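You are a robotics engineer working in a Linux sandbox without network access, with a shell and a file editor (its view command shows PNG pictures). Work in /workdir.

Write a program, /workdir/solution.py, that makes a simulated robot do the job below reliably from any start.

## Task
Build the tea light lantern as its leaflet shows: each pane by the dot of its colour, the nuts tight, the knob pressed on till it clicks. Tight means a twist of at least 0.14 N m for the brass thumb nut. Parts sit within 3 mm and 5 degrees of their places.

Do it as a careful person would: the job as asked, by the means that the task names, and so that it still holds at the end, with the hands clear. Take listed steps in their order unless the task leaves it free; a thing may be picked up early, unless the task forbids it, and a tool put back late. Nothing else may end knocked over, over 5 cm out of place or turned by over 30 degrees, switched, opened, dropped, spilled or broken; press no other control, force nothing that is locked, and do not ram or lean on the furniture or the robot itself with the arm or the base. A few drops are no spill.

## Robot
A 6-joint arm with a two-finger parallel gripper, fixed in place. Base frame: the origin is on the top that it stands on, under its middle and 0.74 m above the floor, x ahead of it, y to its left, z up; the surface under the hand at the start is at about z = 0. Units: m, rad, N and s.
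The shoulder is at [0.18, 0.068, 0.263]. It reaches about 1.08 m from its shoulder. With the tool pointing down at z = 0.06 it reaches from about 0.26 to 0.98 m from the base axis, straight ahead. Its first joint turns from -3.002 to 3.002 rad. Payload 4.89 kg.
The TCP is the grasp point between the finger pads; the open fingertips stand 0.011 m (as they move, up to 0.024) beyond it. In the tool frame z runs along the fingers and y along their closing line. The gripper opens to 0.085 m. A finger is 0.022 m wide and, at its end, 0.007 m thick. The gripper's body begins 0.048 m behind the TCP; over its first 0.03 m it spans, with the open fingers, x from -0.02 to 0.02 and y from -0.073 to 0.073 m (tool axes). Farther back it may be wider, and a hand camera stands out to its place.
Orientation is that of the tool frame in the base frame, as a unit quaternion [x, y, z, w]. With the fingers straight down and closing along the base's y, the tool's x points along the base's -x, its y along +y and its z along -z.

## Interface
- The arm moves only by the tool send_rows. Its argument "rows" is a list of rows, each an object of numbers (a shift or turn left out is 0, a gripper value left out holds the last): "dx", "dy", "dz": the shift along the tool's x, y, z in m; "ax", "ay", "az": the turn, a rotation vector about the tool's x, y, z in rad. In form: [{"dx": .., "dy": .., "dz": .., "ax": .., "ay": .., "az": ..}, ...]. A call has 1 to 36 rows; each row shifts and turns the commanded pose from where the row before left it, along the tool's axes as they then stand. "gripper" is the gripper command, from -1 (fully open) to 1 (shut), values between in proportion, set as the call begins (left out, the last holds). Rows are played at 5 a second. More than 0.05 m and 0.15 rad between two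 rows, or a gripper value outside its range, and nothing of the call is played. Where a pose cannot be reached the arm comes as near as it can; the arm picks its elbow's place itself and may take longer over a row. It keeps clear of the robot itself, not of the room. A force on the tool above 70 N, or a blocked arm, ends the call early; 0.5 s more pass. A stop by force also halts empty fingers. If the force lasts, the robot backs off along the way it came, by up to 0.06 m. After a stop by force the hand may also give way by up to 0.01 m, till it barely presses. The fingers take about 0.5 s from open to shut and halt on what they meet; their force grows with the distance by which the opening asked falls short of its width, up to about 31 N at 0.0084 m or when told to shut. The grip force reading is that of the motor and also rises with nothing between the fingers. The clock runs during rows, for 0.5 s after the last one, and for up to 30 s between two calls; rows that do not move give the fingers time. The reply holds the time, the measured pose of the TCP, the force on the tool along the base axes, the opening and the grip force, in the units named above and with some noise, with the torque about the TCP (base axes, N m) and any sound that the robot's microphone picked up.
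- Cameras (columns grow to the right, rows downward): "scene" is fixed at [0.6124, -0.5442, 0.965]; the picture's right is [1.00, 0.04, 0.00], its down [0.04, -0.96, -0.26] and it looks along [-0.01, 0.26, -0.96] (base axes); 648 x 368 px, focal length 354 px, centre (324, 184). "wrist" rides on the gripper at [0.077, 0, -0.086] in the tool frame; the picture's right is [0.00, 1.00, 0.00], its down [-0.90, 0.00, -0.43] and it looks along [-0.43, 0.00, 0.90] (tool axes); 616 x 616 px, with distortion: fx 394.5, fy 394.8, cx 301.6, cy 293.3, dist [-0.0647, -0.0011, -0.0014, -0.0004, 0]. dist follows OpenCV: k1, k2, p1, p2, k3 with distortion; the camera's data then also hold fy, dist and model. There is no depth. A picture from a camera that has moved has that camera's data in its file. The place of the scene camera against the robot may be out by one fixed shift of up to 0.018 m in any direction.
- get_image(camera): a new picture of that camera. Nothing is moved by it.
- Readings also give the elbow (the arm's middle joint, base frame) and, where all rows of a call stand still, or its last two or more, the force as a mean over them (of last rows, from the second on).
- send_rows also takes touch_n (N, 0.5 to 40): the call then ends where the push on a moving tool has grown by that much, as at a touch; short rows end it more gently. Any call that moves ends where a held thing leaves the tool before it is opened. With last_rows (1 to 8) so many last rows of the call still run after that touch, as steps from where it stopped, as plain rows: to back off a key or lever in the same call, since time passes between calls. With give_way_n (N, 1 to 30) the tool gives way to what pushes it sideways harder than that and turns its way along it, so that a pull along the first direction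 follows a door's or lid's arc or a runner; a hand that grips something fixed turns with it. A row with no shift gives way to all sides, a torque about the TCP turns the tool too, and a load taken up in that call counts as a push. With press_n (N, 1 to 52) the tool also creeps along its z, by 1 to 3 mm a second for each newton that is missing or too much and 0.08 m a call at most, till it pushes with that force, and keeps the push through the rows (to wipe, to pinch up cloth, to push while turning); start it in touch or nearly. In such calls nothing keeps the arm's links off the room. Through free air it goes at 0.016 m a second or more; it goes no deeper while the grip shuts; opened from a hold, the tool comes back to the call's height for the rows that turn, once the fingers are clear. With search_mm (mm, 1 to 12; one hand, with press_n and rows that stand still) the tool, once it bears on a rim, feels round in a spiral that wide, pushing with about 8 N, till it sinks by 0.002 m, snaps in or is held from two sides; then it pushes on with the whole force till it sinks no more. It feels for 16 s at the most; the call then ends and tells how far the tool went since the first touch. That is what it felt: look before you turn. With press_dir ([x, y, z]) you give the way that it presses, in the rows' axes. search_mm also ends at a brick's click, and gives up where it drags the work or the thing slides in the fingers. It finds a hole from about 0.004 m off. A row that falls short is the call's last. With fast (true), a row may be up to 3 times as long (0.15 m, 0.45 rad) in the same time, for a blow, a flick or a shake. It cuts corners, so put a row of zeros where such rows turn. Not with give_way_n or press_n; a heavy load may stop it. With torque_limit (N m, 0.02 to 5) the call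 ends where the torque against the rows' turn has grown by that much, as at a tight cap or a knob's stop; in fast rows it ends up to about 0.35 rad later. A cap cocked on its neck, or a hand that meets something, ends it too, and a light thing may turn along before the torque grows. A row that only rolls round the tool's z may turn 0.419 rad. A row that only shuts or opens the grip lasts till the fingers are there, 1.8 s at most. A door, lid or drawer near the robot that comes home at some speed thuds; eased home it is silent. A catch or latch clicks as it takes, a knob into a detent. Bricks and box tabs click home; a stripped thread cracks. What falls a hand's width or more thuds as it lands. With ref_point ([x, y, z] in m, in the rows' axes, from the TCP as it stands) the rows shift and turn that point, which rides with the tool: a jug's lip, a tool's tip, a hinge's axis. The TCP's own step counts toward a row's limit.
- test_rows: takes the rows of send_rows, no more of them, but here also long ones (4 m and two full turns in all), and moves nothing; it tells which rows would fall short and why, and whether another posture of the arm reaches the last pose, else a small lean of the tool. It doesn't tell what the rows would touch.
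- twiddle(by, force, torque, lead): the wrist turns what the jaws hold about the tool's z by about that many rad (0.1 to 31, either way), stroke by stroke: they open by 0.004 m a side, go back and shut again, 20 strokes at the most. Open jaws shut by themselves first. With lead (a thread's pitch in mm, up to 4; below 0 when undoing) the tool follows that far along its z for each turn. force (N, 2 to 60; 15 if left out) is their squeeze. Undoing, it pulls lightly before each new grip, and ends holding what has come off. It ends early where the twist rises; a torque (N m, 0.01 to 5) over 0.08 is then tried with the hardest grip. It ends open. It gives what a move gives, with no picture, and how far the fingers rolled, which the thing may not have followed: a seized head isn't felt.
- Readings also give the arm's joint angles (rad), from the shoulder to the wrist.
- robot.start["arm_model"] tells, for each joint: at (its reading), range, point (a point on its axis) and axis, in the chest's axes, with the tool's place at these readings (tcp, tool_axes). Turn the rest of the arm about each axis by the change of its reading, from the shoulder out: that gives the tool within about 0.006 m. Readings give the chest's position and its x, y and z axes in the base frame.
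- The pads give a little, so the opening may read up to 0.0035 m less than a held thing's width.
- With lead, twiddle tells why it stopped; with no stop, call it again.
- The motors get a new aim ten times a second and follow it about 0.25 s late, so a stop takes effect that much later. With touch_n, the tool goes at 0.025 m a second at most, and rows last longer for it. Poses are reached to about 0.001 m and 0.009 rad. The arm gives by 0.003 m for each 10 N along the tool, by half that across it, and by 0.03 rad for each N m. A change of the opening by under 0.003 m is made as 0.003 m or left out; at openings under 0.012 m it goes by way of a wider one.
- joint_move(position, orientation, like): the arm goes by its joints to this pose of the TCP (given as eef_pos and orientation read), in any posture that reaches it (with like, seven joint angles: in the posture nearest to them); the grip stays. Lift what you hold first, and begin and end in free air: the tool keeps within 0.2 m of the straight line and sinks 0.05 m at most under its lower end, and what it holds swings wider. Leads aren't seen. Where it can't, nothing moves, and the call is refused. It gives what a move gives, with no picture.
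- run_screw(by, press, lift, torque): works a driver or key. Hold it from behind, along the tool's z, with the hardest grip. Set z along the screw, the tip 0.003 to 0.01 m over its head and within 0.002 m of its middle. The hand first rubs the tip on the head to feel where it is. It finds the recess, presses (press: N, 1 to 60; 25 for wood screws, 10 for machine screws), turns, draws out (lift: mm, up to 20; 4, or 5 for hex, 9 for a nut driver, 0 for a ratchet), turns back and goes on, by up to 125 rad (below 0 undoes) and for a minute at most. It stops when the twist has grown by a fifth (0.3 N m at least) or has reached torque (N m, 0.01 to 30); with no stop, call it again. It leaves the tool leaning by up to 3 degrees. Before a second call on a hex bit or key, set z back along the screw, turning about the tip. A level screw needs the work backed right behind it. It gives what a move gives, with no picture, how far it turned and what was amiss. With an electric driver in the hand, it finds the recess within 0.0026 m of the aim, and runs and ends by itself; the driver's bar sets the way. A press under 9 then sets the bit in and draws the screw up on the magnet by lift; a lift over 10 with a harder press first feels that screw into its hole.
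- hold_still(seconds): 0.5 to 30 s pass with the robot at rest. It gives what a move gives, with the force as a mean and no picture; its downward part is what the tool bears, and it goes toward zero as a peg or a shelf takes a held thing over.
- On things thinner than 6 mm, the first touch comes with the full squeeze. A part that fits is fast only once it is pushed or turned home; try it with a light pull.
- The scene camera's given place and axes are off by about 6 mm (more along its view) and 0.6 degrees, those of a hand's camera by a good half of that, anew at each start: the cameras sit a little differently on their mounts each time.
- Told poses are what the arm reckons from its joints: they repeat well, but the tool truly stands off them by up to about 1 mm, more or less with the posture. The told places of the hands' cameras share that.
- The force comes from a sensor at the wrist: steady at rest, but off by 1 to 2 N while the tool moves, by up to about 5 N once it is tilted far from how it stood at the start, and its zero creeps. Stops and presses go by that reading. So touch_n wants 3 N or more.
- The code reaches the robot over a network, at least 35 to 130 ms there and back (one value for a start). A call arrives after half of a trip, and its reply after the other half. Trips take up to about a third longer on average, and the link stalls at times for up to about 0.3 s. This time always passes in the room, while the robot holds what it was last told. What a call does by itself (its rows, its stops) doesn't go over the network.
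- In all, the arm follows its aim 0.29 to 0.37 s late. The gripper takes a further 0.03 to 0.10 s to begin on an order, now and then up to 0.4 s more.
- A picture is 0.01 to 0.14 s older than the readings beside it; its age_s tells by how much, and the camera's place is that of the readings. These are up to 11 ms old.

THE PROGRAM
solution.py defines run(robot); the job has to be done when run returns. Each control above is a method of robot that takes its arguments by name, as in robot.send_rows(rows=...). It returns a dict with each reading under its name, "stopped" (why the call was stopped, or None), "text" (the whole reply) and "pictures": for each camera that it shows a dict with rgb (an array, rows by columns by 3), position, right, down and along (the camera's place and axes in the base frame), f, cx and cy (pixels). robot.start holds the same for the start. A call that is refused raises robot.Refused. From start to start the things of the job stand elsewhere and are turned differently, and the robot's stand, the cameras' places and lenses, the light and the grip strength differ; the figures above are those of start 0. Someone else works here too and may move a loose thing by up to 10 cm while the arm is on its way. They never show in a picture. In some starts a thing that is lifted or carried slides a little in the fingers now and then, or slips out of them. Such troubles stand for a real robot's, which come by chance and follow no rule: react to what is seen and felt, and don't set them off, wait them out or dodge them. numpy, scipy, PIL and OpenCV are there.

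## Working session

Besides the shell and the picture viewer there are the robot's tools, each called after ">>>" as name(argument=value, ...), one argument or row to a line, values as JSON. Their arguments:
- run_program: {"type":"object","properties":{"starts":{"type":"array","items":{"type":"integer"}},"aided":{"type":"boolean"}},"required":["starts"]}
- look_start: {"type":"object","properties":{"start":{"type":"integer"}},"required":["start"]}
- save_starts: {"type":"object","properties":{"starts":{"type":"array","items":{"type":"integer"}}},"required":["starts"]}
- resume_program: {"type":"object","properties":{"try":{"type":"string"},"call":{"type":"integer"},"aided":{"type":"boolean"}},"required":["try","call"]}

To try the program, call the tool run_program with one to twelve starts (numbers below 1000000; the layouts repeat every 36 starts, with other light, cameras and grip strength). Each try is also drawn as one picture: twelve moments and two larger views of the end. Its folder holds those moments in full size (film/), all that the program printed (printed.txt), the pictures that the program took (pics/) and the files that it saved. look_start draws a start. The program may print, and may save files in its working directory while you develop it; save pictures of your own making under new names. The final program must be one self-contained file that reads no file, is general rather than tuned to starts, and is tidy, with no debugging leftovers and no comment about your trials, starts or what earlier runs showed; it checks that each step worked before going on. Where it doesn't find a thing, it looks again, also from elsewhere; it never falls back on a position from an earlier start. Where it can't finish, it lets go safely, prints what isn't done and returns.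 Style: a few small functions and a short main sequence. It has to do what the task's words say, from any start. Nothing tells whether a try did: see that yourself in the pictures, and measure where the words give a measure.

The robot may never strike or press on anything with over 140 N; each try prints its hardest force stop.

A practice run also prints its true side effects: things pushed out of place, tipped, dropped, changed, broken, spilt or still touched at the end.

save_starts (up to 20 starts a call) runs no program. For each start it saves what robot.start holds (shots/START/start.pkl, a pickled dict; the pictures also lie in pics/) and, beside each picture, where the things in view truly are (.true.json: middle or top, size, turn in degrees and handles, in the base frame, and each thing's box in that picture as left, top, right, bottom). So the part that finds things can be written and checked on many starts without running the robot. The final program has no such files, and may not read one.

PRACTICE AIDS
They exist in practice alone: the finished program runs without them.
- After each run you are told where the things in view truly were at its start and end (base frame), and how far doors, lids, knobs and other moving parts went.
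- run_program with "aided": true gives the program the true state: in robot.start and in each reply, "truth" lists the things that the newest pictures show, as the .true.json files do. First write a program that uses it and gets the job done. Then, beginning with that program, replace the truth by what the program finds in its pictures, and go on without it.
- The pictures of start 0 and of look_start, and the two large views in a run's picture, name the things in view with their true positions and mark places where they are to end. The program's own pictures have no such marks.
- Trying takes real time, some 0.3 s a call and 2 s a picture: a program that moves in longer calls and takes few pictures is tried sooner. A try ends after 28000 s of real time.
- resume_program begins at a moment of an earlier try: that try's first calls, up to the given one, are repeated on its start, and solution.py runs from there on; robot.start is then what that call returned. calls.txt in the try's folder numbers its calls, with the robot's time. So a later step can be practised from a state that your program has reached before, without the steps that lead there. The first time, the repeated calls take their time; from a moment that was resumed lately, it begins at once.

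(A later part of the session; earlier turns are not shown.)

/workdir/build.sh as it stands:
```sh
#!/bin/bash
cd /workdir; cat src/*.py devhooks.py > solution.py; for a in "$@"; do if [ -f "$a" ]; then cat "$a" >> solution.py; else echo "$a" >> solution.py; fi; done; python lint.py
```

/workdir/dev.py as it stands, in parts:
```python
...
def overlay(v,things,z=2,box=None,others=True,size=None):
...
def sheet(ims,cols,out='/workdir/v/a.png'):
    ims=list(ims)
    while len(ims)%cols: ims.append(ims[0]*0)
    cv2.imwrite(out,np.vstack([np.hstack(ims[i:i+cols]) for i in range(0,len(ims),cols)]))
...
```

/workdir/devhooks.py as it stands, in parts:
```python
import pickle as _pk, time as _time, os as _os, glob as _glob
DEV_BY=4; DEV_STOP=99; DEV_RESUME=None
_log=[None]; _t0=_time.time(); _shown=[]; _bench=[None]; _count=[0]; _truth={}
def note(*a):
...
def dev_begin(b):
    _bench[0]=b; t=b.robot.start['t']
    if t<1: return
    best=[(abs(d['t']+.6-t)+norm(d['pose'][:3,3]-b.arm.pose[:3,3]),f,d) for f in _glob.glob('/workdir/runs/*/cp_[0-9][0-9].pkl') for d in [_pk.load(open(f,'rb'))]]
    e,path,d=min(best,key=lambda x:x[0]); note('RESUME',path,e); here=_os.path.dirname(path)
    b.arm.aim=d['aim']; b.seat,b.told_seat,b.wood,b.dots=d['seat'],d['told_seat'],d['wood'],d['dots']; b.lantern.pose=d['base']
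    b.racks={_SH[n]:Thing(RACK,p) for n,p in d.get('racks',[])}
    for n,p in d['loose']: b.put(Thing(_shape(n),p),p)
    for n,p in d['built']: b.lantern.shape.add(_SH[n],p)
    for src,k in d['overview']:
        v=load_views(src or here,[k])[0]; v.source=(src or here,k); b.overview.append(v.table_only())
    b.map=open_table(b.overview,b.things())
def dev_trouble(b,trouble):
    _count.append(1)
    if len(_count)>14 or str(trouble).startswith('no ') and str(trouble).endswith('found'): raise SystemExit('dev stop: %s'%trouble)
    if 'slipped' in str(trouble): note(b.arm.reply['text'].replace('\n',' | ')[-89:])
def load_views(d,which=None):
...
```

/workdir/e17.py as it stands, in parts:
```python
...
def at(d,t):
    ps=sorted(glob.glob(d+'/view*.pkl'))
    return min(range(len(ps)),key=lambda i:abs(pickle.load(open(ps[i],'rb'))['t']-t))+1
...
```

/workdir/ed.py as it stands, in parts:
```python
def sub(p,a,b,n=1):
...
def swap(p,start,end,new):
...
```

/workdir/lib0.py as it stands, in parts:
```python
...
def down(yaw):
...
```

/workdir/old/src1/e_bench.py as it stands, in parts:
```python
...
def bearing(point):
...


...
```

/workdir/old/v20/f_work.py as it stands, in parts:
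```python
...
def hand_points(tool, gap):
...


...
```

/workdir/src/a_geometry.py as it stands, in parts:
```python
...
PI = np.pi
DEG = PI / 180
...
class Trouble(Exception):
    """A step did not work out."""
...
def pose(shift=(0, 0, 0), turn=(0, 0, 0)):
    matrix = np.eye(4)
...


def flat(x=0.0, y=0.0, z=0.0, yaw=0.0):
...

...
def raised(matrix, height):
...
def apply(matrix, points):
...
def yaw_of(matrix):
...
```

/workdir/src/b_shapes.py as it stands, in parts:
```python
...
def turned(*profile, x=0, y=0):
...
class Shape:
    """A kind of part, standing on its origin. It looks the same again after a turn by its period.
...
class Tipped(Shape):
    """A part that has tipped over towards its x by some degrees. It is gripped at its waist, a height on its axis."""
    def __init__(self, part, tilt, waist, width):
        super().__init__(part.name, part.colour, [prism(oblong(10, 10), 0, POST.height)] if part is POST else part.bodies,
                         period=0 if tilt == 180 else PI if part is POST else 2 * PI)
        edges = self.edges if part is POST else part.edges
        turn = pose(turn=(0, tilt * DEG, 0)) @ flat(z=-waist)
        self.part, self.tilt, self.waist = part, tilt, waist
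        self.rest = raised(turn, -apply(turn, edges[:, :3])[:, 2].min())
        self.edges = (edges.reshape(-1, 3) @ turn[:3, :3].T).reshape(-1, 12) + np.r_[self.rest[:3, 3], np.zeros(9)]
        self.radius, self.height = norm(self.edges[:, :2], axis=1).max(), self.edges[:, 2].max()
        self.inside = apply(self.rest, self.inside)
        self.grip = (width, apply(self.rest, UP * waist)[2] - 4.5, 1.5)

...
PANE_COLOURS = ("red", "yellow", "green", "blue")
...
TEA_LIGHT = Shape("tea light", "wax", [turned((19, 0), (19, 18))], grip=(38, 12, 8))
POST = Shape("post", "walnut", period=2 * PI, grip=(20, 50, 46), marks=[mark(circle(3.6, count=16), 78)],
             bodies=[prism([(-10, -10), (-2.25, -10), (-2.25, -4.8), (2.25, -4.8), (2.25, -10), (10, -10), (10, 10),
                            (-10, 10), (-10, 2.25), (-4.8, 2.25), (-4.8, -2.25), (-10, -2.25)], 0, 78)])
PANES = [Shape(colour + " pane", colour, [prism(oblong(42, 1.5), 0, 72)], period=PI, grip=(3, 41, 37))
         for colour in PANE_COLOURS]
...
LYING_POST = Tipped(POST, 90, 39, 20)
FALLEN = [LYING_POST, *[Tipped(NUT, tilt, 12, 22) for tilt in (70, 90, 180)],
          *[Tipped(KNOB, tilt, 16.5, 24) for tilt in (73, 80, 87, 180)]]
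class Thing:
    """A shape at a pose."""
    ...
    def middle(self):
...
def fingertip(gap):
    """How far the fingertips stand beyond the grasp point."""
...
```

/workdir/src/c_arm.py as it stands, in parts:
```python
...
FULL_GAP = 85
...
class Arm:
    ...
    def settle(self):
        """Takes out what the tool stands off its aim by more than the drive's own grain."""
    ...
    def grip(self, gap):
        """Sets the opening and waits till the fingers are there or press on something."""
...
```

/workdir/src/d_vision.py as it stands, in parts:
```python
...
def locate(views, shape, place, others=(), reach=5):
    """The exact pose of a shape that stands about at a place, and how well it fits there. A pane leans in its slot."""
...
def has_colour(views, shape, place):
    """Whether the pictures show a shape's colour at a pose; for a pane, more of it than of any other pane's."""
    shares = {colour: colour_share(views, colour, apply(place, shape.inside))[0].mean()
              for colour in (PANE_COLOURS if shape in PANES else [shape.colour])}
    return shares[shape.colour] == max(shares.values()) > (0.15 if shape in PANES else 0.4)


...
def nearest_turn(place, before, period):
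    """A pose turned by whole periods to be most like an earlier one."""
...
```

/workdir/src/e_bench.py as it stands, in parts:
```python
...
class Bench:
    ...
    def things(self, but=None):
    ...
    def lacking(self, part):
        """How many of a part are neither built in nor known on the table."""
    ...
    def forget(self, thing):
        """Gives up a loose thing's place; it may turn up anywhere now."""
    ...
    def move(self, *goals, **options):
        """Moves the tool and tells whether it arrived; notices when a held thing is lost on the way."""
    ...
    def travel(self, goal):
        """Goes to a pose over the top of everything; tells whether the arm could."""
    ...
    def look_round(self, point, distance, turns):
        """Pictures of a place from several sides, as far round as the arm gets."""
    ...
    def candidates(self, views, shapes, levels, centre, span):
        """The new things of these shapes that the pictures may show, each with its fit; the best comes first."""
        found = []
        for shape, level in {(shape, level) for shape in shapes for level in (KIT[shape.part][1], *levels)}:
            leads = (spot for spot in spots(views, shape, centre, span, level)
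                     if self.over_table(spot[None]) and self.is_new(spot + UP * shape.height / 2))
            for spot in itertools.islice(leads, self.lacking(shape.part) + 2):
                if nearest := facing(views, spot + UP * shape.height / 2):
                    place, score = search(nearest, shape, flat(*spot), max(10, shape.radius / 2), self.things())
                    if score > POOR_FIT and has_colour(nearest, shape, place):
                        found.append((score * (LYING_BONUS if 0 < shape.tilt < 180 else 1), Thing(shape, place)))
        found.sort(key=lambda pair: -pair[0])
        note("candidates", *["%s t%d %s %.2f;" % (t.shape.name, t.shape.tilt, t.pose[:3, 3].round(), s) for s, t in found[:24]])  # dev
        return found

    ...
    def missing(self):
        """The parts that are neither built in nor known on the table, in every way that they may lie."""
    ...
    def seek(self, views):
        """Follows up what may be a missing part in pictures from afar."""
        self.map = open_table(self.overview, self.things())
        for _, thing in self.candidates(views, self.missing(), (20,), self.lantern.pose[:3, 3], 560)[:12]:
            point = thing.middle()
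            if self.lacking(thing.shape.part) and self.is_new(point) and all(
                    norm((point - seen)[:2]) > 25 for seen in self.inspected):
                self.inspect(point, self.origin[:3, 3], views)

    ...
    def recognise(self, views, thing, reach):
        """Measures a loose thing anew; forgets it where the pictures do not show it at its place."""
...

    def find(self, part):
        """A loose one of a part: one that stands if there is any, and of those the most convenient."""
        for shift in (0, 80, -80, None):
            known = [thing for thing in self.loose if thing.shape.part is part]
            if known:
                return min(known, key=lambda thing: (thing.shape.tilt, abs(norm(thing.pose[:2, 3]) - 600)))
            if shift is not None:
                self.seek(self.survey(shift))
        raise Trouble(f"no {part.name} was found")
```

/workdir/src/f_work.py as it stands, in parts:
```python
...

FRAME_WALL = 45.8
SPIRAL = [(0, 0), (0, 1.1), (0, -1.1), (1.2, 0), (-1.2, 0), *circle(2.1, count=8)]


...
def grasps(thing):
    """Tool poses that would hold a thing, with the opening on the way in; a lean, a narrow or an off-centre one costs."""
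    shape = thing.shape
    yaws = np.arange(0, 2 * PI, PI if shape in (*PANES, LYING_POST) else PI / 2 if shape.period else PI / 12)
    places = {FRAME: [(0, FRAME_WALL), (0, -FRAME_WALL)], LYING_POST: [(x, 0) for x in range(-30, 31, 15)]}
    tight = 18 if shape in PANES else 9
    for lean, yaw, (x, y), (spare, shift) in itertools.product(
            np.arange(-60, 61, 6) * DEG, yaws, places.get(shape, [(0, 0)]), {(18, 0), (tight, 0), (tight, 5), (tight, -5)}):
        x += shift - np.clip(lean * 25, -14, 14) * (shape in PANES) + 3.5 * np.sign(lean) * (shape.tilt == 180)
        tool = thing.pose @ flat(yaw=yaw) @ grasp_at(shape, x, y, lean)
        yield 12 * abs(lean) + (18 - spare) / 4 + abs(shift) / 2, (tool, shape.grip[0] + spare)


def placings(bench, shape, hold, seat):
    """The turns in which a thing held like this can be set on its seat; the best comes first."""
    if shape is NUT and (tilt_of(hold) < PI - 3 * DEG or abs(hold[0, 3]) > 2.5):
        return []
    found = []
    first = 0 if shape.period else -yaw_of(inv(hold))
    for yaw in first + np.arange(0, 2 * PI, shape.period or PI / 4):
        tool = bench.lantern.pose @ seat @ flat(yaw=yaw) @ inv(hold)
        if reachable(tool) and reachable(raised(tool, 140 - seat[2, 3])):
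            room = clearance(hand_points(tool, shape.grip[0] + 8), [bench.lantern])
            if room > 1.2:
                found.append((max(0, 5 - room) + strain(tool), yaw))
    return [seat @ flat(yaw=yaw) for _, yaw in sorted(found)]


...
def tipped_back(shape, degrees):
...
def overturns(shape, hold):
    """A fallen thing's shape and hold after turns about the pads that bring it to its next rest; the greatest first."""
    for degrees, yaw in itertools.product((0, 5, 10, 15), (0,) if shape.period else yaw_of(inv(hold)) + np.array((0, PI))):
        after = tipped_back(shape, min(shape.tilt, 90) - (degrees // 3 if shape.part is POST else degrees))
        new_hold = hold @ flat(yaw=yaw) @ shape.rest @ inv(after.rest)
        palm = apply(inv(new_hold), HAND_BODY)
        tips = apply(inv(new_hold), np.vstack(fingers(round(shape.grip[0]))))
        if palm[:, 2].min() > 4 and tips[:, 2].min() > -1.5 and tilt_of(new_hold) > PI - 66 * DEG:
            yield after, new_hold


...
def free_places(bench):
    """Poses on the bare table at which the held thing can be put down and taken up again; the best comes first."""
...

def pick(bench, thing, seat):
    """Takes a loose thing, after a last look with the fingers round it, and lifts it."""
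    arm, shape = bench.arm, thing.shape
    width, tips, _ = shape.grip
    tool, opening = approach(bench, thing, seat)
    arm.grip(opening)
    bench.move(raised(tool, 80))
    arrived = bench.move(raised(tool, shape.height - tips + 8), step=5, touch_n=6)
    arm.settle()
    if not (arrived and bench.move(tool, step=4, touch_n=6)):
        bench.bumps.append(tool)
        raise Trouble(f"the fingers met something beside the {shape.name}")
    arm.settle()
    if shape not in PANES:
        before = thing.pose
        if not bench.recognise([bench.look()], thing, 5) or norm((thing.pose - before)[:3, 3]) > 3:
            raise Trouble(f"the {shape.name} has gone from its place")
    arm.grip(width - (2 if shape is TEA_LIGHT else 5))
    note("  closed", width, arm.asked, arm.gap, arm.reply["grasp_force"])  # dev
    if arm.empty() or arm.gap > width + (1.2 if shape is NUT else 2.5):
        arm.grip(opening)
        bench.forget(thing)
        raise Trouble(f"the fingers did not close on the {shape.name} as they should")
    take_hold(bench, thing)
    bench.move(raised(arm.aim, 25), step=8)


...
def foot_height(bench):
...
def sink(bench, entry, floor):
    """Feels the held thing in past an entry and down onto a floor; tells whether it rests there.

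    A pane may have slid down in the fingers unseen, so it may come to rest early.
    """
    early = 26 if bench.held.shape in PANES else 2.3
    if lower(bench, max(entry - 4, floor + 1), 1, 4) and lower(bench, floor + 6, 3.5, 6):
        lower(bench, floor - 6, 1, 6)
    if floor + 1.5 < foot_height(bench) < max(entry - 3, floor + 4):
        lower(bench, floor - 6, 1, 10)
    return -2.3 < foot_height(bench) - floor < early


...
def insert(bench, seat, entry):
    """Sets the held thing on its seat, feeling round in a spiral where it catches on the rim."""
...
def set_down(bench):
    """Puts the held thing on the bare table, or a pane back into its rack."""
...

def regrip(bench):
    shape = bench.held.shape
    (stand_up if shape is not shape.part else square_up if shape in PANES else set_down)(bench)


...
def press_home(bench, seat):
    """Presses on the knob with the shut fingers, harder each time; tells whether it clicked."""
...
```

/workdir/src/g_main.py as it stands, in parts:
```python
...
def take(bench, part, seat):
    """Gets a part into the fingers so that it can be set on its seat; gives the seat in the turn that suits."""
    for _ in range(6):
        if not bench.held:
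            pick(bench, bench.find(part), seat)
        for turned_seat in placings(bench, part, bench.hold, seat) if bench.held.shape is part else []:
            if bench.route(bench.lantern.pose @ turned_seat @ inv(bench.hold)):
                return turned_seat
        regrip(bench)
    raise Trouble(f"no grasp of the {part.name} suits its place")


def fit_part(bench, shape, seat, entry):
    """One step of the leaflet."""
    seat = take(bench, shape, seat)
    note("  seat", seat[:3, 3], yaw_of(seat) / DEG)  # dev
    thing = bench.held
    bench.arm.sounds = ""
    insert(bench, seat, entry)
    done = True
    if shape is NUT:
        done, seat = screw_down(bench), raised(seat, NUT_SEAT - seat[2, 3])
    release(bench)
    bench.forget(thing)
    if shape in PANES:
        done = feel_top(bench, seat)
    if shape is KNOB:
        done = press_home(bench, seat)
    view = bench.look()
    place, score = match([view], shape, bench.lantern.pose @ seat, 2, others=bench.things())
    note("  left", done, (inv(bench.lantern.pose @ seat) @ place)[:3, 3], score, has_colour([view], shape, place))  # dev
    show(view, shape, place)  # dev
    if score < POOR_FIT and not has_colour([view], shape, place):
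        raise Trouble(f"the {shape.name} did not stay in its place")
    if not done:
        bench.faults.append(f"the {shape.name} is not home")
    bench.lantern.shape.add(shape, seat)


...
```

```bash
cd /workdir && grep -H SLIP runs/0[12]*/log.txt | sed 's/runs.//; s/.log.txt//' | cut -c1-90 | tail -60; d=$(ls -d runs/025_start33*); grep -n -A14 "SLIP.*pane" $d/log.txt | cut -c1-200 | tail -40; cat dev.py e17.py
```

```text
020_start11: 730 SLIP nut at [-59.9 8.06 142.6] 17.00 16.80 0.10
020_start3: 894 SLIP nut at [-55.0 -34.0 142.9] 17.00 16.70 0.00
020_start33:1141 SLIP cowl at [-127.8 -187.2 143.4] 23.00 23.10 0.00
020_start4: 678 SLIP frame at [102.9 -208.5 120.0] 26.00 24.40 0.10
020_start5: 373 SLIP red pane at [-10.2 24.4 126.4] 0.00 0.00 18.50
020_start8: 107 SLIP holder at [-0.49 0.22 23.9] 39.00 39.60 0.10
021_start5:  64 SLIP nut at [-0.26 0.05 24.6] 17.00 16.00 0.00
021_start5:  82 SLIP post at [-74.1 -133.9 133.1] 15.00 14.00 0.10
024_start11: 684 SLIP nut at [-7.22 16.3 139.9] 17.00 16.80 0.20
024_start3: 848 SLIP nut at [10.6 10.5 150.7] 17.00 16.70 0.00
024_start33: 553 SLIP green pane at [-33.2 14.1 134.8] 0.00 0.00 19.90
024_start5: 836 SLIP nut at [-105.8 10.0 151.6] 17.00 16.00 0.00
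024_start8: 582 SLIP frame at [78.6 -218.3 129.3] 25.00 25.50 0.00
025_start33: 557 SLIP yellow pane at [-363.5 196.4 133.8] 0.00 0.00 19.00
025_start45: 114 SLIP nut at [103.4 -275.0 111.6] 17.00 17.30 0.10
025_start45: 198 SLIP coaster at [11.3 238.5 28.4] 51.00 51.50 0.60
025_start48:  70 SLIP nut at [-58.0 -6.26 140.7] 17.00 17.20 0.10
025_start48: 216 SLIP tea light at [-18.2 -152.3 44.1] 36.00 35.90 0.00
025_start52: 772 SLIP nut at [-16.0 1.10 150.7] 17.00 17.50 0.00
025_start52: 929 SLIP nut at [4.41 -10.7 169.1] 17.00 17.50 0.10
025_start53: 728 SLIP nut at [0.10 -0.18 25.5] 17.00 16.80 0.00
025_start54: 443 SLIP red pane at [-10.9 10.8 133.6] 0.00 0.00 19.60
025_start54: 732 SLIP nut at [14.8 20.1 139.6] 17.00 16.70 0.00
025_start54:1021 SLIP knob at [-83.2 -8.44 175.8] 19.00 18.70 0.10
220: 557 SLIP yellow pane at [-363.5 196.4 133.8] 0.00 0.00 19.00
221- 557 TROUBLE the yellow pane slipped out of the fingers
222- 557 topped in row 8: the held thing left the tool; the commanded pose is now the measured one
223- 564 candidates yellow pane t0 [ 482. -258.   20.] 0.27;
224- 579 candidates yellow pane t0 [ 459. -241.    6.] 0.29;
225- 599 candidates yellow pane t0 [ 833. -368.    6.] 0.31; yellow pane t0 [ 415. -279.   20.] 0.31; yellow pane t0 [ 425. -277.    6.] 0.26;
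226- 614 candidates
227- 628 candidates yellow pane t0 [ 406. -292.    6.] 0.28;
228- 648 candidates yellow pane t0 [ 389. -277.   20.] 0.46; yellow pane t0 [ 406. -295.    6.] 0.38;
229- 661 candidates yellow pane t0 [ 400. -288.    6.] 0.29;
230- 682 candidates yellow pane t0 [ 444. -258.   20.] 0.25;
231- 696 candidates yellow pane t0 [ 452. -238.    6.] 0.25;
232- 696 TROUBLE no yellow pane was found
"""offline helpers"""
import glob,json,pickle,time,os,sys
_src=''.join(open(f).read() for f in sorted(glob.glob('/workdir/src/*.py')))
exec(compile(_src+open('/workdir/devhooks.py').read(),'sol','exec'))
np.set_printoptions(precision=2,suppress=True,linewidth=200)
CAM=np.eye(4); CAM[:3,:3]=np.c_[(0,1,0),(-0.9026,0,-0.4305),(-0.4305,0,0.9026)]; CAM[:3,3]=(76,0.8,-86.9)
def pic(f):
    P=json.load(open(f[:-4]+'.json')); P['rgb']=cv2.imread(f)[:,:,::-1].copy(); return P
def mkview(P,gap=85,mount=np.eye(4),wood=WOOD):
    return View(P,camera_pose(P)@inv(CAM),CAM@mount,gap,wood)
def truth(k):
    out={}
    for c in ('scene','wrist'):
        for t in json.load(open(f'/workdir/shots/{k%36}/pics/000_{c}.true.json'))['things']:
            out[(t['name'],tuple(t['centre']))]=t
    res=[]
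    for t in out.values():
        n=t['name']; S=[s for s in [BASE,COASTER,HOLDER,TEA_LIGHT,POST,FRAME,NUT,COWL,KNOB]+PANES if s.name in n]
        if not S: continue
        res.append(Thing(S[0],flat(t['centre'][0]*1000,t['centre'][1]*1000,t['foot_top_z'][0]*1000,t['yaw']*DEG)))
    return res
def overlay(v,things,z=2,box=None,others=True,size=None):
    pts=[v.project(apply(t.pose,v.edges(t.shape,t.pose,[o for o in things if o is not t] if others else [])[0])) for t in things]
    p=np.vstack(pts) if pts else np.zeros((0,2))
    lo,hi=(np.array([0,0]),np.array([616,616]))
    if box is not None:
        q=v.project(apply(box.pose,box.shape.edges[:,:3])); c=(q.min(0)+q.max(0))/2; h=int(min(308,max(q.max(0)-q.min(0))/2+12))
        lo=np.clip(c-h,0,616-2*h).astype(int); hi=lo+2*h
    if size: z=size/(hi[0]-lo[0])
    im=v.rgb[:,:,::-1].copy()
    cs,_=cv2.findContours(v.open,cv2.RETR_LIST,cv2.CHAIN_APPROX_NONE); cv2.drawContours(im,cs,-1,(0,0,255),1)
    s=int(round((hi[0]-lo[0])*z)); im=cv2.resize(im[lo[1]:hi[1],lo[0]:hi[0]],(s,s),interpolation=cv2.INTER_CUBIC if z>1 else cv2.INTER_AREA)
    for q in (p-lo+.5)*z-.5: cv2.circle(im,tuple(np.round(q*16).astype(int).tolist()),14,(255,255,0),-1,cv2.LINE_AA,4)
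    return im
def sheet(ims,cols,out='/workdir/v/a.png'):
    ims=list(ims)
    while len(ims)%cols: ims.append(ims[0]*0)
    cv2.imwrite(out,np.vstack([np.hstack(ims[i:i+cols]) for i in range(0,len(ims),cols)]))
STARTS=[2,4,7,9,13,14,15,17,19,32,33]
def wrists(k): return [pic(f) for f in sorted(glob.glob(f'/workdir/runs/009_start{k}/pics/*wrist.png'))[-12:]]
from dev import *
import dev
dev.note=lambda *a:None
def at(d,t):
    ps=sorted(glob.glob(d+'/view*.pkl'))
    return min(range(len(ps)),key=lambda i:abs(pickle.load(open(ps[i],'rb'))['t']-t))+1
if __name__=='__main__':
  ims=[]
  for d,t,p in (('runs/024_start11',1384,(410,-491)),('runs/024_start5',1300,(43,-668))):
    n=at(d,t); vs=load_views(d,[n-2,n-1,n])
    print([ (x['centre'],x['tilt'],x['foot_top_z']) for x in (lambda tr: tr['things'] if isinstance(tr,dict) else tr)(vs[-1].meta['truth']) if 'nut' in x['name'] and x['centre'][2]<0.05])
    best=[]
    for sh in [NUT]+[Tipped(NUT,a,12,22) for a in (70,80,90,100)]:
        pl,sc=search(vs,sh,flat(*p),12); best.append((sc,sh,pl)); print(sh.tilt,pl[:3,3],yaw_of(pl)/DEG,sc)
    sc,sh,pl=max(best[1:],key=lambda b:b[0])
    for v in vs: ims.append(overlay(v,[Thing(sh,pl)],box=Thing(sh,pl),size=400))
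  sheet(ims,3)
```

```bash
cd /workdir && cp -r src old/v25b 2>/dev/null; python - <<'E'
from e17 import *
d='runs/025_start33'
n=at(d,648); vs=load_views(d,[at(d,564)-1,at(d,564),n-2,n-1,n,at(d,579)])
tr=vs[-1].meta['truth']; tr=tr['things'] if isinstance(tr,dict) else tr
print([t for t in tr if 'yellow' in t['name']])
sheet([overlay(v,[],size=500) for v in vs],3)
E
grep -n hold_still runs/025_start33/calls.txt | tail -5; tail -3 runs/025_start33/calls.txt | cut -c1-200; grep -n " 55[0-9]\." runs/025_start33/calls.txt | cut -c1-160
```

```text
[{'name': 'yellow pane', 'centre': [0.432, -0.266, 0.002], 'size': [0.084, 0.003, 0.072], 'yaw': -35.0, 'tilt': 90, 'foot_top_z': [0.0, 0.003]}]
199:199 280.7 s hold_still
234:234 330.5 s hold_still
265:265 377.1 s hold_still
296:296 419.9 s hold_still
359:359 508.7 s hold_still
498 693.2 s test_rows
499 696.1 s send_rows
500 696.3 s get_image
386:386 550.3 s send_rows
387:387 551.3 s send_rows
388:388 552.5 s send_rows
389:389 552.6 s get_image
390:390 554.2 s send_rows
391:391 554.4 s test_rows
392:392 554.5 s test_rows
393:393 556.7 s send_rows
394:394 557.9 s send_rows
395:395 559.5 s send_rows
396:396 559.6 s test_rows
```

View /workdir/v/a.png

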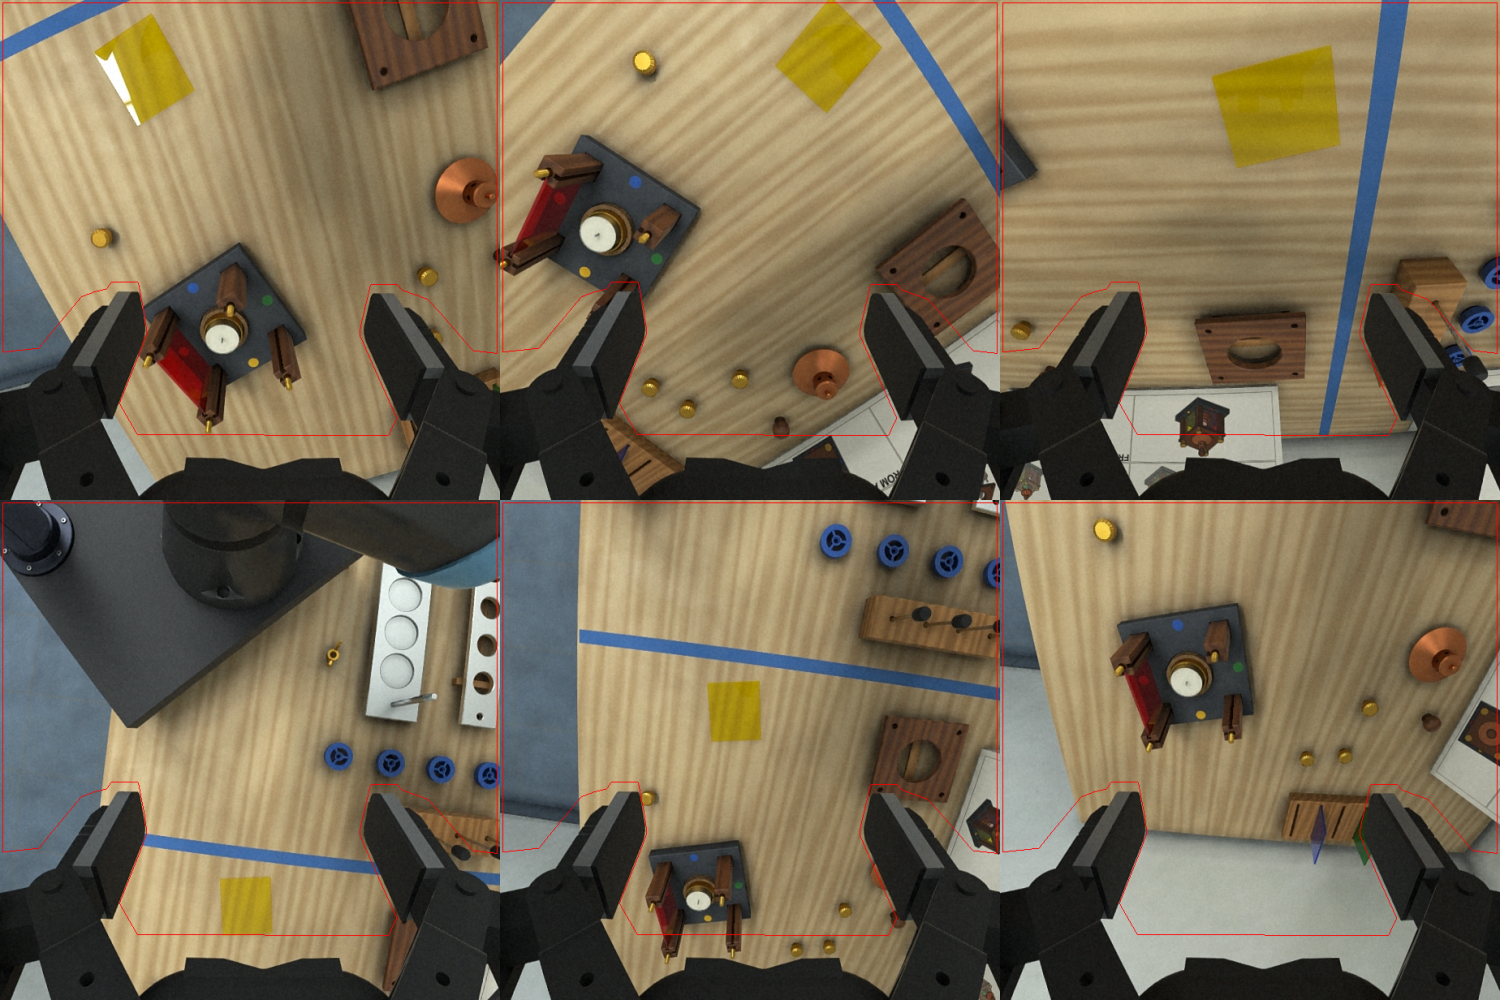

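```bash
cd /workdir && cat ed.py && python - <<'E'
from ed import *
b='src/b_shapes.py'; d='src/d_vision.py'; e='src/e_bench.py'; f='src/f_work.py'; g='src/g_main.py'
sub(b,"period=0 if tilt == 180 else PI if part is POST else 2 * PI)","period=0 if tilt == 180 else PI if part in (POST, *PANES) else 2 * PI)")
sub(b,"@ flat(z=-waist)","@ flat(z=-waist, yaw=PI / 2 * (part in PANES))")
sub(b,"FALLEN = [LYING_POST, *[","FLAT_PANES = [Tipped(pane, 90, 36, 84) for pane in PANES]\nFALLEN = [LYING_POST, *FLAT_PANES, *[")
sub(d,"""(PANE_COLOURS if shape in PANES else [shape.colour])}""","""(PANE_COLOURS if shape.part in PANES else [shape.colour])}""")
sub(e,"self.candidates(views, self.missing(), (20,), self","self.candidates(views, self.missing(), (0, 20), self")
swap(e,"    def find(self, part):","        for shift in (0, 80, -80, None):",'''    def find(self, part, seat):
        """A loose one of a part: one that has dropped onto its seat, else the most convenient of those that stand."""
        if self.lacking(part):
            stray = Thing(part, self.lantern.pose @ seat)
            views = self.look_round(stray.middle(), 260, [(-0.6, 0), (0.6, 0)])
            self.loose.append(stray)
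            if self.recognise(views, stray, 4):
                return stray
''')
sub(g,"bench.find(part)","bench.find(part, seat)")
sub(f,"PI if shape in (*PANES, LYING_POST) else","PI if shape.part in PANES or shape is LYING_POST else")
sub(f,"LYING_POST: [(x, 0) for x in range(-30, 31, 15)]}","LYING_POST: [(x, 0) for x in range(-30, 31, 15)],\n              **{pane: [(18, 0)] for pane in FLAT_PANES}}")
sub(f,"(tool, shape.grip[0] + spare)","(tool, min(FULL_GAP, shape.grip[0] + spare))")
sub(f,"""    found = []
    first = 0 if""","""    if shape is not shape.part:
        seat = raised(seat, EDGE_GRIP_DROP) @ inv(shape.rest)
    found = []
    first = 0 if""")
sub(f,"FRAME_WALL = 45.8\n","FRAME_WALL = 45.8\nEDGE_GRIP_DROP = 44  # fingers on a pane's side edges have to stay above the rods; the grooves guide it from there\n")
sub(f,"hand_points(tool, shape.grip[0] + 8), [bench.lantern])","hand_points(tool, min(FULL_GAP, shape.grip[0] + 8)), [bench.lantern])")
sub(f,"""    for degrees, yaw in itertools.product((0, 5, 10, 15), (0,) if shape.period else yaw_of(inv(hold)) + np.array((0, PI))):
""","""    yaws = (0, PI) if shape in FLAT_PANES else (0,) if shape.period else yaw_of(inv(hold)) + np.array((0, PI))
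    for degrees, yaw in itertools.product((0,) if shape in FLAT_PANES else (0, 5, 10, 15), yaws):
""")
sub(f,"""    if not (arrived and bench.move(tool, step=4, touch_n=6)):
""","""    if not (arrived and (straddle(bench, tool) if shape in FLAT_PANES else bench.move(tool, step=4, touch_n=6))):
""")
sub(f,"""    arm.settle()
    if shape not in PANES:
        before = thing.pose
""","""    if shape.part not in PANES:
        arm.settle()
        before = thing.pose
""")
sub(f,"""    arm.grip(width - (2 if shape is TEA_LIGHT else 5))""","""    if shape in PANES:
        arm.settle()
    arm.grip(width - (4 if shape is TEA_LIGHT else 10 if shape in FLAT_PANES else 5))""")
sub(f,'''def pick(bench, thing, seat):''','''def straddle(bench, tool):
    """Gets the fingers round a flat pane, which is hardly narrower than they open; tells whether that worked.

    One finger comes down beside the pane and nudges it along while the other is let down.
    """
    def canted(degrees, aside, height):
        return hinge @ pose((0, aside, height), (-degrees * DEG, 0, 0)) @ inv(hinge) @ tool

    corner = min(apply(tool, [(x, FULL_GAP / 2, fingertip(FULL_GAP)) for x in (-11, 11)]), key=lambda point: point[2])
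    hinge = flat(*corner, bearing(tool[:3, 1]) - PI / 2)
    bench.move(canted(4, 3, 4), step=4, touch_n=6)
    bench.move(canted(4, 3, -5), step=0.7, touch_n=3)
    level = (bench.arm.pose - canted(4, 3, 0))[2, 3] + 0.9
    note("  straddle", level, bench.arm.reply["ft_force"])  # dev
    bench.move(canted(4, 3, level), canted(4, -1, level), step=2)
    arrived = bench.move(canted(0, -3.5, level), step=0.5, touch_n=8)
    note("  straddled", arrived, (inv(hinge) @ bench.arm.pose @ inv(tool) @ hinge)[:3, 3], bench.arm.reply["ft_force"])  # dev
    return level < 1.5 and arrived


def pick(bench, thing, seat):''')
sub(f,"""    if shape not in PANES:
        along_pads""","""    if shape in FLAT_PANES:
        place, _ = locate([view], shape, thing.pose, bench.things(but=thing), 8)
        place = nearest_turn(place, flat(yaw=bearing((view.tool - place)[:2, 3])), PI) @ shape.rest
        shape = thing.shape = tipped_back(shape, 90)
        place = place @ inv(shape.rest)
    elif shape not in PANES:
        along_pads""")
sub(f,"return -2.3 < foot_height(bench) - floor < early","return foot_height(bench) - floor < early")
sub(f,'''def regrip(bench):
    shape = bench.held.shape
    (stand_up if shape is not shape.part else square_up if shape in PANES else set_down)(bench)
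''','''def lay_flat(bench):
    """Lays a pane that is held by its side edges on the table again."""
    thing = bench.held
    lying = FLAT_PANES[PANES.index(thing.shape.part)]
    thing.shape, bench.hold = lying, bench.hold @ thing.shape.rest @ inv(lying.rest)
    set_down(bench)


def regrip(bench):
    shape = bench.held.shape
    if shape.part in PANES:
        (square_up if shape in PANES else lay_flat)(bench)
    else:
        (set_down if shape is shape.part else stand_up)(bench)
''')
sub(g,"placings(bench, part, bench.hold, seat) if bench.held.shape is part else []","placings(bench, bench.held.shape, bench.hold, seat) if not bench.held.shape.tilt else []")
sub(g,'''    seat = take(bench, shape, seat)
    note("  seat", seat[:3, 3], yaw_of(seat) / DEG)  # dev
''','''    turned_seat = take(bench, shape, seat)
    note("  seat", turned_seat[:3, 3], yaw_of(turned_seat) / DEG)  # dev
''')
sub(g,"insert(bench, seat, entry)\n    done","insert(bench, turned_seat, entry)\n    done")
sub(g,"press_home(bench, seat)","press_home(bench, turned_seat)")
E
./build.sh DEV_BY=1 DEV_STOP=9
```

```text
def sub(p,a,b,n=1):
    s=open(p).read(); assert s.count(a)>=1,(p,a); open(p,'w').write(s.replace(a,b) if n==0 else s.replace(a,b,n))
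def swap(p,start,end,new):
    s=open(p).read(); i=s.index(start); j=s.index(end,i) if end else len(s); open(p,'w').write(s[:i]+new+s[j:])
unused ['DEV_RESUME']
```

```bash
cd /workdir && python - <<'E'
from ed import *
sub('devhooks.py',"for f in _glob.glob('/workdir/runs/*/cp_[0-9][0-9].pkl')","for f in _glob.glob(DEV_RESUME or '/workdir/runs/*/cp_[0-9][0-9].pkl')")
sub('devhooks.py',"b.arm.aim=d['aim']; ","b.arm.aim=d['aim'] if e<3 else b.arm.aim; ")
E
ls runs/025_start33/cp*; ./build.sh DEV_BY=1 DEV_STOP=9 'DEV_RESUME="/workdir/runs/025_start33/cp_08.pkl"'
```

```text
runs/025_start33/cp_00.pkl
runs/025_start33/cp_01.pkl
runs/025_start33/cp_02.pkl
runs/025_start33/cp_03.pkl
runs/025_start33/cp_04.pkl
runs/025_start33/cp_05.pkl
runs/025_start33/cp_06.pkl
runs/025_start33/cp_07.pkl
runs/025_start33/cp_08.pkl
unused []
```

>>> resume_program(
  try="025_start33",
  call=395,
  aided=true,
)

```text
start 33: the program crashed; ended at 560 s after 0 calls; force stops 0; side effects: none; picture: runs/026_start33/film.png
truly, at the start (base frame, m): slate lantern base middle [0.626, -0.487, 0.056], turned -30.0 degrees; cork coaster middle [0.396, -0.372, 0.007], turned 62.0 degrees; tea light holder middle [0.636, -0.295, 0.007], turned -31.0 degrees; white tea light middle [0.717, -0.186, 0.014], turned 62.0 degrees; grooved post middle [0.666, -0.36, 0.039], turned -29.0 degrees; grooved post middle [0.544, -0.051, 0.039], turned -54.0 degrees; grooved post middle [0.495, -0.103, 0.039], turned -7.0 degrees; grooved post middle [0.497, -0.305, 0.039], turned -72.0 degrees; red pane middle [1.001, -0.473, 0.042], turned -42.0 degrees; yellow pane middle [0.945, -0.536, 0.042], turned -42.0 degrees; green pane middle [1.028, -0.444, 0.042], turned -42.0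 degrees; blue pane middle [0.972, -0.506, 0.042], turned -42.0 degrees; top frame middle [0.648, -0.098, 0.017], turned -43.0 degrees; copper vent cowl middle [0.803, -0.223, 0.025], turned -48.0 degrees; brass thumb nut middle [0.761, -0.605, 0.009], turned -27.0 degrees; brass thumb nut middle [0.819, -0.328, 0.009], turned -60.0 degrees
truly, at the end (base frame, m): slate lantern base middle [0.626, -0.487, 0.056], turned -30.0 degrees; cork coaster middle [0.626, -0.487, 0.023], turned 93.0 degrees; tea light holder middle [0.626, -0.487, 0.032], turned -16.0 degrees; white tea light middle [0.625, -0.487, 0.042], turned 32.0 degrees; grooved post middle [0.691, -0.468, 0.056], turned -29.0 degrees; grooved post middle [0.56, -0.505, 0.056], turned 149.0 degrees; grooved post middle [0.644, -0.553, 0.056], turned -117.0 degrees; grooved post middle [0.608, -0.421, 0.056], turned 60.0 degrees; red pane middle [0.602, -0.529, 0.057], turned -30.0 degrees; yellow pane middle [0.432, -0.266, 0.002], turned -35.0 degrees; green pane middle [1.028, -0.444, 0.042], turned -42.0 degrees; blue pane middle [0.971, -0.507, 0.042], turned -42.0 degrees; top frame middle [0.648, -0.098, 0.017], turned -43.0 degrees; copper vent cowl middle [0.803, -0.223, 0.025], turned -48.0 degrees; brass thumb nut middle [0.454, -0.451, 0.009], turned -12.0 degrees; brass thumb nut middle [0.819, -0.328, 0.009], turned -60.0 degrees
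Traceback (most recent call last):
  File "solution.py", line 1621, in run
    bench = Bench(robot)
  File "solution.py", line 779, in __init__
    self.told_seat = inv(self.arm.pose) @ camera_pose(robot.start["pictures"]["wrist"])
                                                      ~~~~~~~~~~~~~~~~~~~~~~~^^^^^^^^^
KeyError: 'wrist'
```

```bash
cd /workdir && sed -n 393,402p runs/025_start33/calls.txt
```

```text
393 556.7 s send_rows
394 557.9 s send_rows
395 559.5 s send_rows
396 559.6 s test_rows
397 561.2 s send_rows
398 561.3 s get_image
399 561.5 s test_rows
400 564.5 s send_rows
401 564.6 s get_image
402 567.1 s test_rows
```

>>> resume_program(
  try="025_start33",
  call=398,
  aided=true,
)

```text
start 33: the program ran to its end; ended at 696 s after 87 calls; force stops 0; side effects: none; picture: runs/027_start33/film.png
truly, at the start (base frame, m): slate lantern base middle [0.626, -0.487, 0.056], turned -30.0 degrees; cork coaster middle [0.396, -0.372, 0.007], turned 62.0 degrees; tea light holder middle [0.636, -0.295, 0.007], turned -31.0 degrees; white tea light middle [0.717, -0.186, 0.014], turned 62.0 degrees; grooved post middle [0.666, -0.36, 0.039], turned -29.0 degrees; grooved post middle [0.544, -0.051, 0.039], turned -54.0 degrees; grooved post middle [0.495, -0.103, 0.039], turned -7.0 degrees; grooved post middle [0.497, -0.305, 0.039], turned -72.0 degrees; red pane middle [1.001, -0.473, 0.042], turned -42.0 degrees; yellow pane middle [0.945, -0.536, 0.042], turned -42.0 degrees; green pane middle [1.028, -0.444, 0.042], turned -42.0 degrees; blue pane middle [0.972, -0.506, 0.042], turned -42.0 degrees; top frame middle [0.648, -0.098, 0.017], turned -43.0 degrees; copper vent cowl middle [0.803, -0.223, 0.025],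 turned -48.0 degrees; brass thumb nut middle [0.761, -0.605, 0.009], turned -27.0 degrees; brass thumb nut middle [0.819, -0.328, 0.009], turned -60.0 degrees
truly, at the end (base frame, m): slate lantern base middle [0.626, -0.487, 0.056], turned -30.0 degrees; cork coaster middle [0.626, -0.487, 0.023], turned 93.0 degrees; tea light holder middle [0.626, -0.487, 0.032], turned -16.0 degrees; white tea light middle [0.625, -0.487, 0.042], turned 32.0 degrees; grooved post middle [0.691, -0.469, 0.056], turned -30.0 degrees; grooved post middle [0.56, -0.505, 0.056], turned 149.0 degrees; grooved post middle [0.644, -0.553, 0.056], turned -120.0 degrees; grooved post middle [0.608, -0.421, 0.056], turned 60.0 degrees; red pane middle [0.601, -0.529, 0.057], turned -30.0 degrees; yellow pane middle [0.667, -0.512, 0.057], turned 61.0 degrees; green pane middle [1.028, -0.444, 0.042], turned -42.0 degrees; blue pane middle [0.971, -0.507, 0.042], turned -42.0 degrees; top frame middle [0.648, -0.098, 0.017], turned -43.0 degrees; copper vent cowl middle [0.803, -0.223, 0.025], turned -48.0 degrees; brass thumb nut middle [0.454, -0.451, 0.009], turned -12.0 degrees; brass thumb nut middle [0.819, -0.328, 0.009], turned -60.0 degrees
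The lantern is built.
```

```bash
cd /workdir && cat runs/027_start33/log.txt | cut -c1-200
```

```text
 561 RESUME /workdir/runs/025_start33/cp_08.pkl 253.26
 561 CHECKPOINT 8 real 3.05 cpu 1.31 MB 189
 561 grasp yellow pane 0 [924.2 -520.4 69.2] posture [-0.67 0.06 19.1] lean 30.04 way 3 opening 21 hold x 9.91
 570   see yellow pane [0.41 -4.59 -0.07] [7.75 0.07 1.01] 0.13 0.00
 570 TROUBLE the yellow pane has gone from its place
 578   see blue pane [1.04 6.44 0.38] [3.92 -0.06 -0.21] 0.70 0.96
 578   see nut [-0.24 -0.19 0.00] [0.00 0.00 0.00] 0.61 1.00
 578 candidates
 589   see yellow pane [3.31 1.32 0.08] [3.99 0.00 -0.07] 0.29 0.03
 605 candidates yellow pane t90 [ 432. -266.    0.] 0.94; yellow pane t90 [ 432. -265.    6.] 0.75; yellow pane t90 [ 430. -262.   20.] 0.41; yellow pane t0 [ 839. -370.    0.] 0.30; yellow pane t0 [ 
 627 candidates yellow pane t90 [ 432. -267.    0.] 0.99; yellow pane t90 [ 433. -266.    6.] 0.63; yellow pane t90 [ 428. -266.   12.] 0.38; yellow pane t0 [ 403. -289.    6.] 0.31;
 627 accept yellow pane 90 [432.1 -266.6 0.00] 54.73 0.99
 627 grasp yellow pane 90 [416.8 -288.2 17.3] posture [-1.31 0.67 407.5] lean 48.00 way 3 opening 85 hold x 4.85
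 639   see yellow pane [-0.33 0.07 0.00] [0.00 0.00 -0.00] 0.68 1.00
 649     stop [419.7 -290.8 18.9] gap 85.10 stopped in row 9: the force on the tool changed by as much as was asked; the commanded pose now lies on the ro 
 649   straddle -0.38 (-1.80 2.50 0.70)
 653   straddled True [-0.16 -4.10 -0.18] (-1.30 2.00 -0.40)
 654   closed 84 74.00 84.50 21.70
 654   hold moved [25.7 -1.61 26.2] [-126.4 1.98 126.4] 0.63
 656   seat [-0.00 -48.0 64.5] -90.00
 662     v18 truth-est (tool axes) [0.52 0.04 0.71] tilt 0
 662   hold [-0.30 0.00 0.27] [0.01 -0.43 0.06] 0.96 gap 84.50
 662   lantern [-0.45 0.15 0.00] 0.04 0.42
 666     v19 truth-est (tool axes) [0.45 0.29 0.25] tilt 0
 666   hold [-0.32 -0.02 0.30] [-0.00 -0.49 0.03] 0.95 gap 84.50
 666   lantern [-0.16 0.16 0.00] 0.39 0.33
 669   miss [-0.33 0.10 -0.67] 1
 671   lower 91 True foot [-0.87 -48.3 91.1] [-1.70 0.80 -1.50]
 673   lower 70.50 True foot [-0.46 -48.4 71.2] [-1.30 0.40 -1.50]
 677   lower 58.50 True foot [-0.53 -48.3 58.5] [0.20 2.70 -0.40]
 691     stop [662.6 -508.6 115.7] gap 0.00 stopped in row 11: the force on the tool changed by as much as was asked; the commanded pose now lies on the r 
 691   top -1.41
 693   left True [0.91 -0.26 0.00] 0.66 True
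 693 CHECKPOINT 9 real 113.70 cpu 26.04 MB 325
```

```bash
cd /workdir && cat > x_drop3.py <<'E'


def dev_drop(bench, rng):
    thing = bench.held
    shape = thing.shape
    if shape in PANES:
        thing.shape = Shape("x", "x", [turned((60, 0), (60, 72))], grip=(3, 41, 37))
    places = free_places(bench)
    thing.shape = shape
    places = places or free_places(bench)
    if not places:
        raise Trouble("dev: no place")
    for place in places[min(len(places) - 1, rng.integers(0, 5)):]:
        tool = raised(place, rng.uniform(70, 120)) @ inv(bench.hold)
        tool = tool @ pose(turn=(rng.uniform(-0.15, 0.15), rng.uniform(-0.3, 0.3), 0))
        if bench.travel(tool):
            break
    bench.held = None
    bench.forget(thing)
    bench.arm.grip(thing.shape.grip[0] + 10)
    bench.robot.hold_still(seconds=1)


_take = take
_dropped = []


def take(bench, part, seat):
    turned_seat = _take(bench, part, seat)
    if part.name in DEV_PARTS and (part.name, seat[0, 3], seat[1, 3]) not in _dropped:
        _dropped.append((part.name, seat[0, 3], seat[1, 3]))
        dev_drop(bench, np.random.default_rng(int(abs(bench.lantern.pose[0, 3]) * 10) + len(_dropped)))
        raise Trouble("DROPPED " + part.name)
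    return turned_seat
E
sed -i 's/len(_count)>14/len(_count)>DEV_MOST/; s/^DEV_BY=4;/DEV_MOST=14; DEV_BY=4;/' devhooks.py
./build.sh x_drop3.py DEV_BY=1 DEV_STOP=12 DEV_MOST=22 'DEV_PARTS=["red pane","yellow pane","green pane","blue pane","frame","tea light"]'
```

```text
unused []
```

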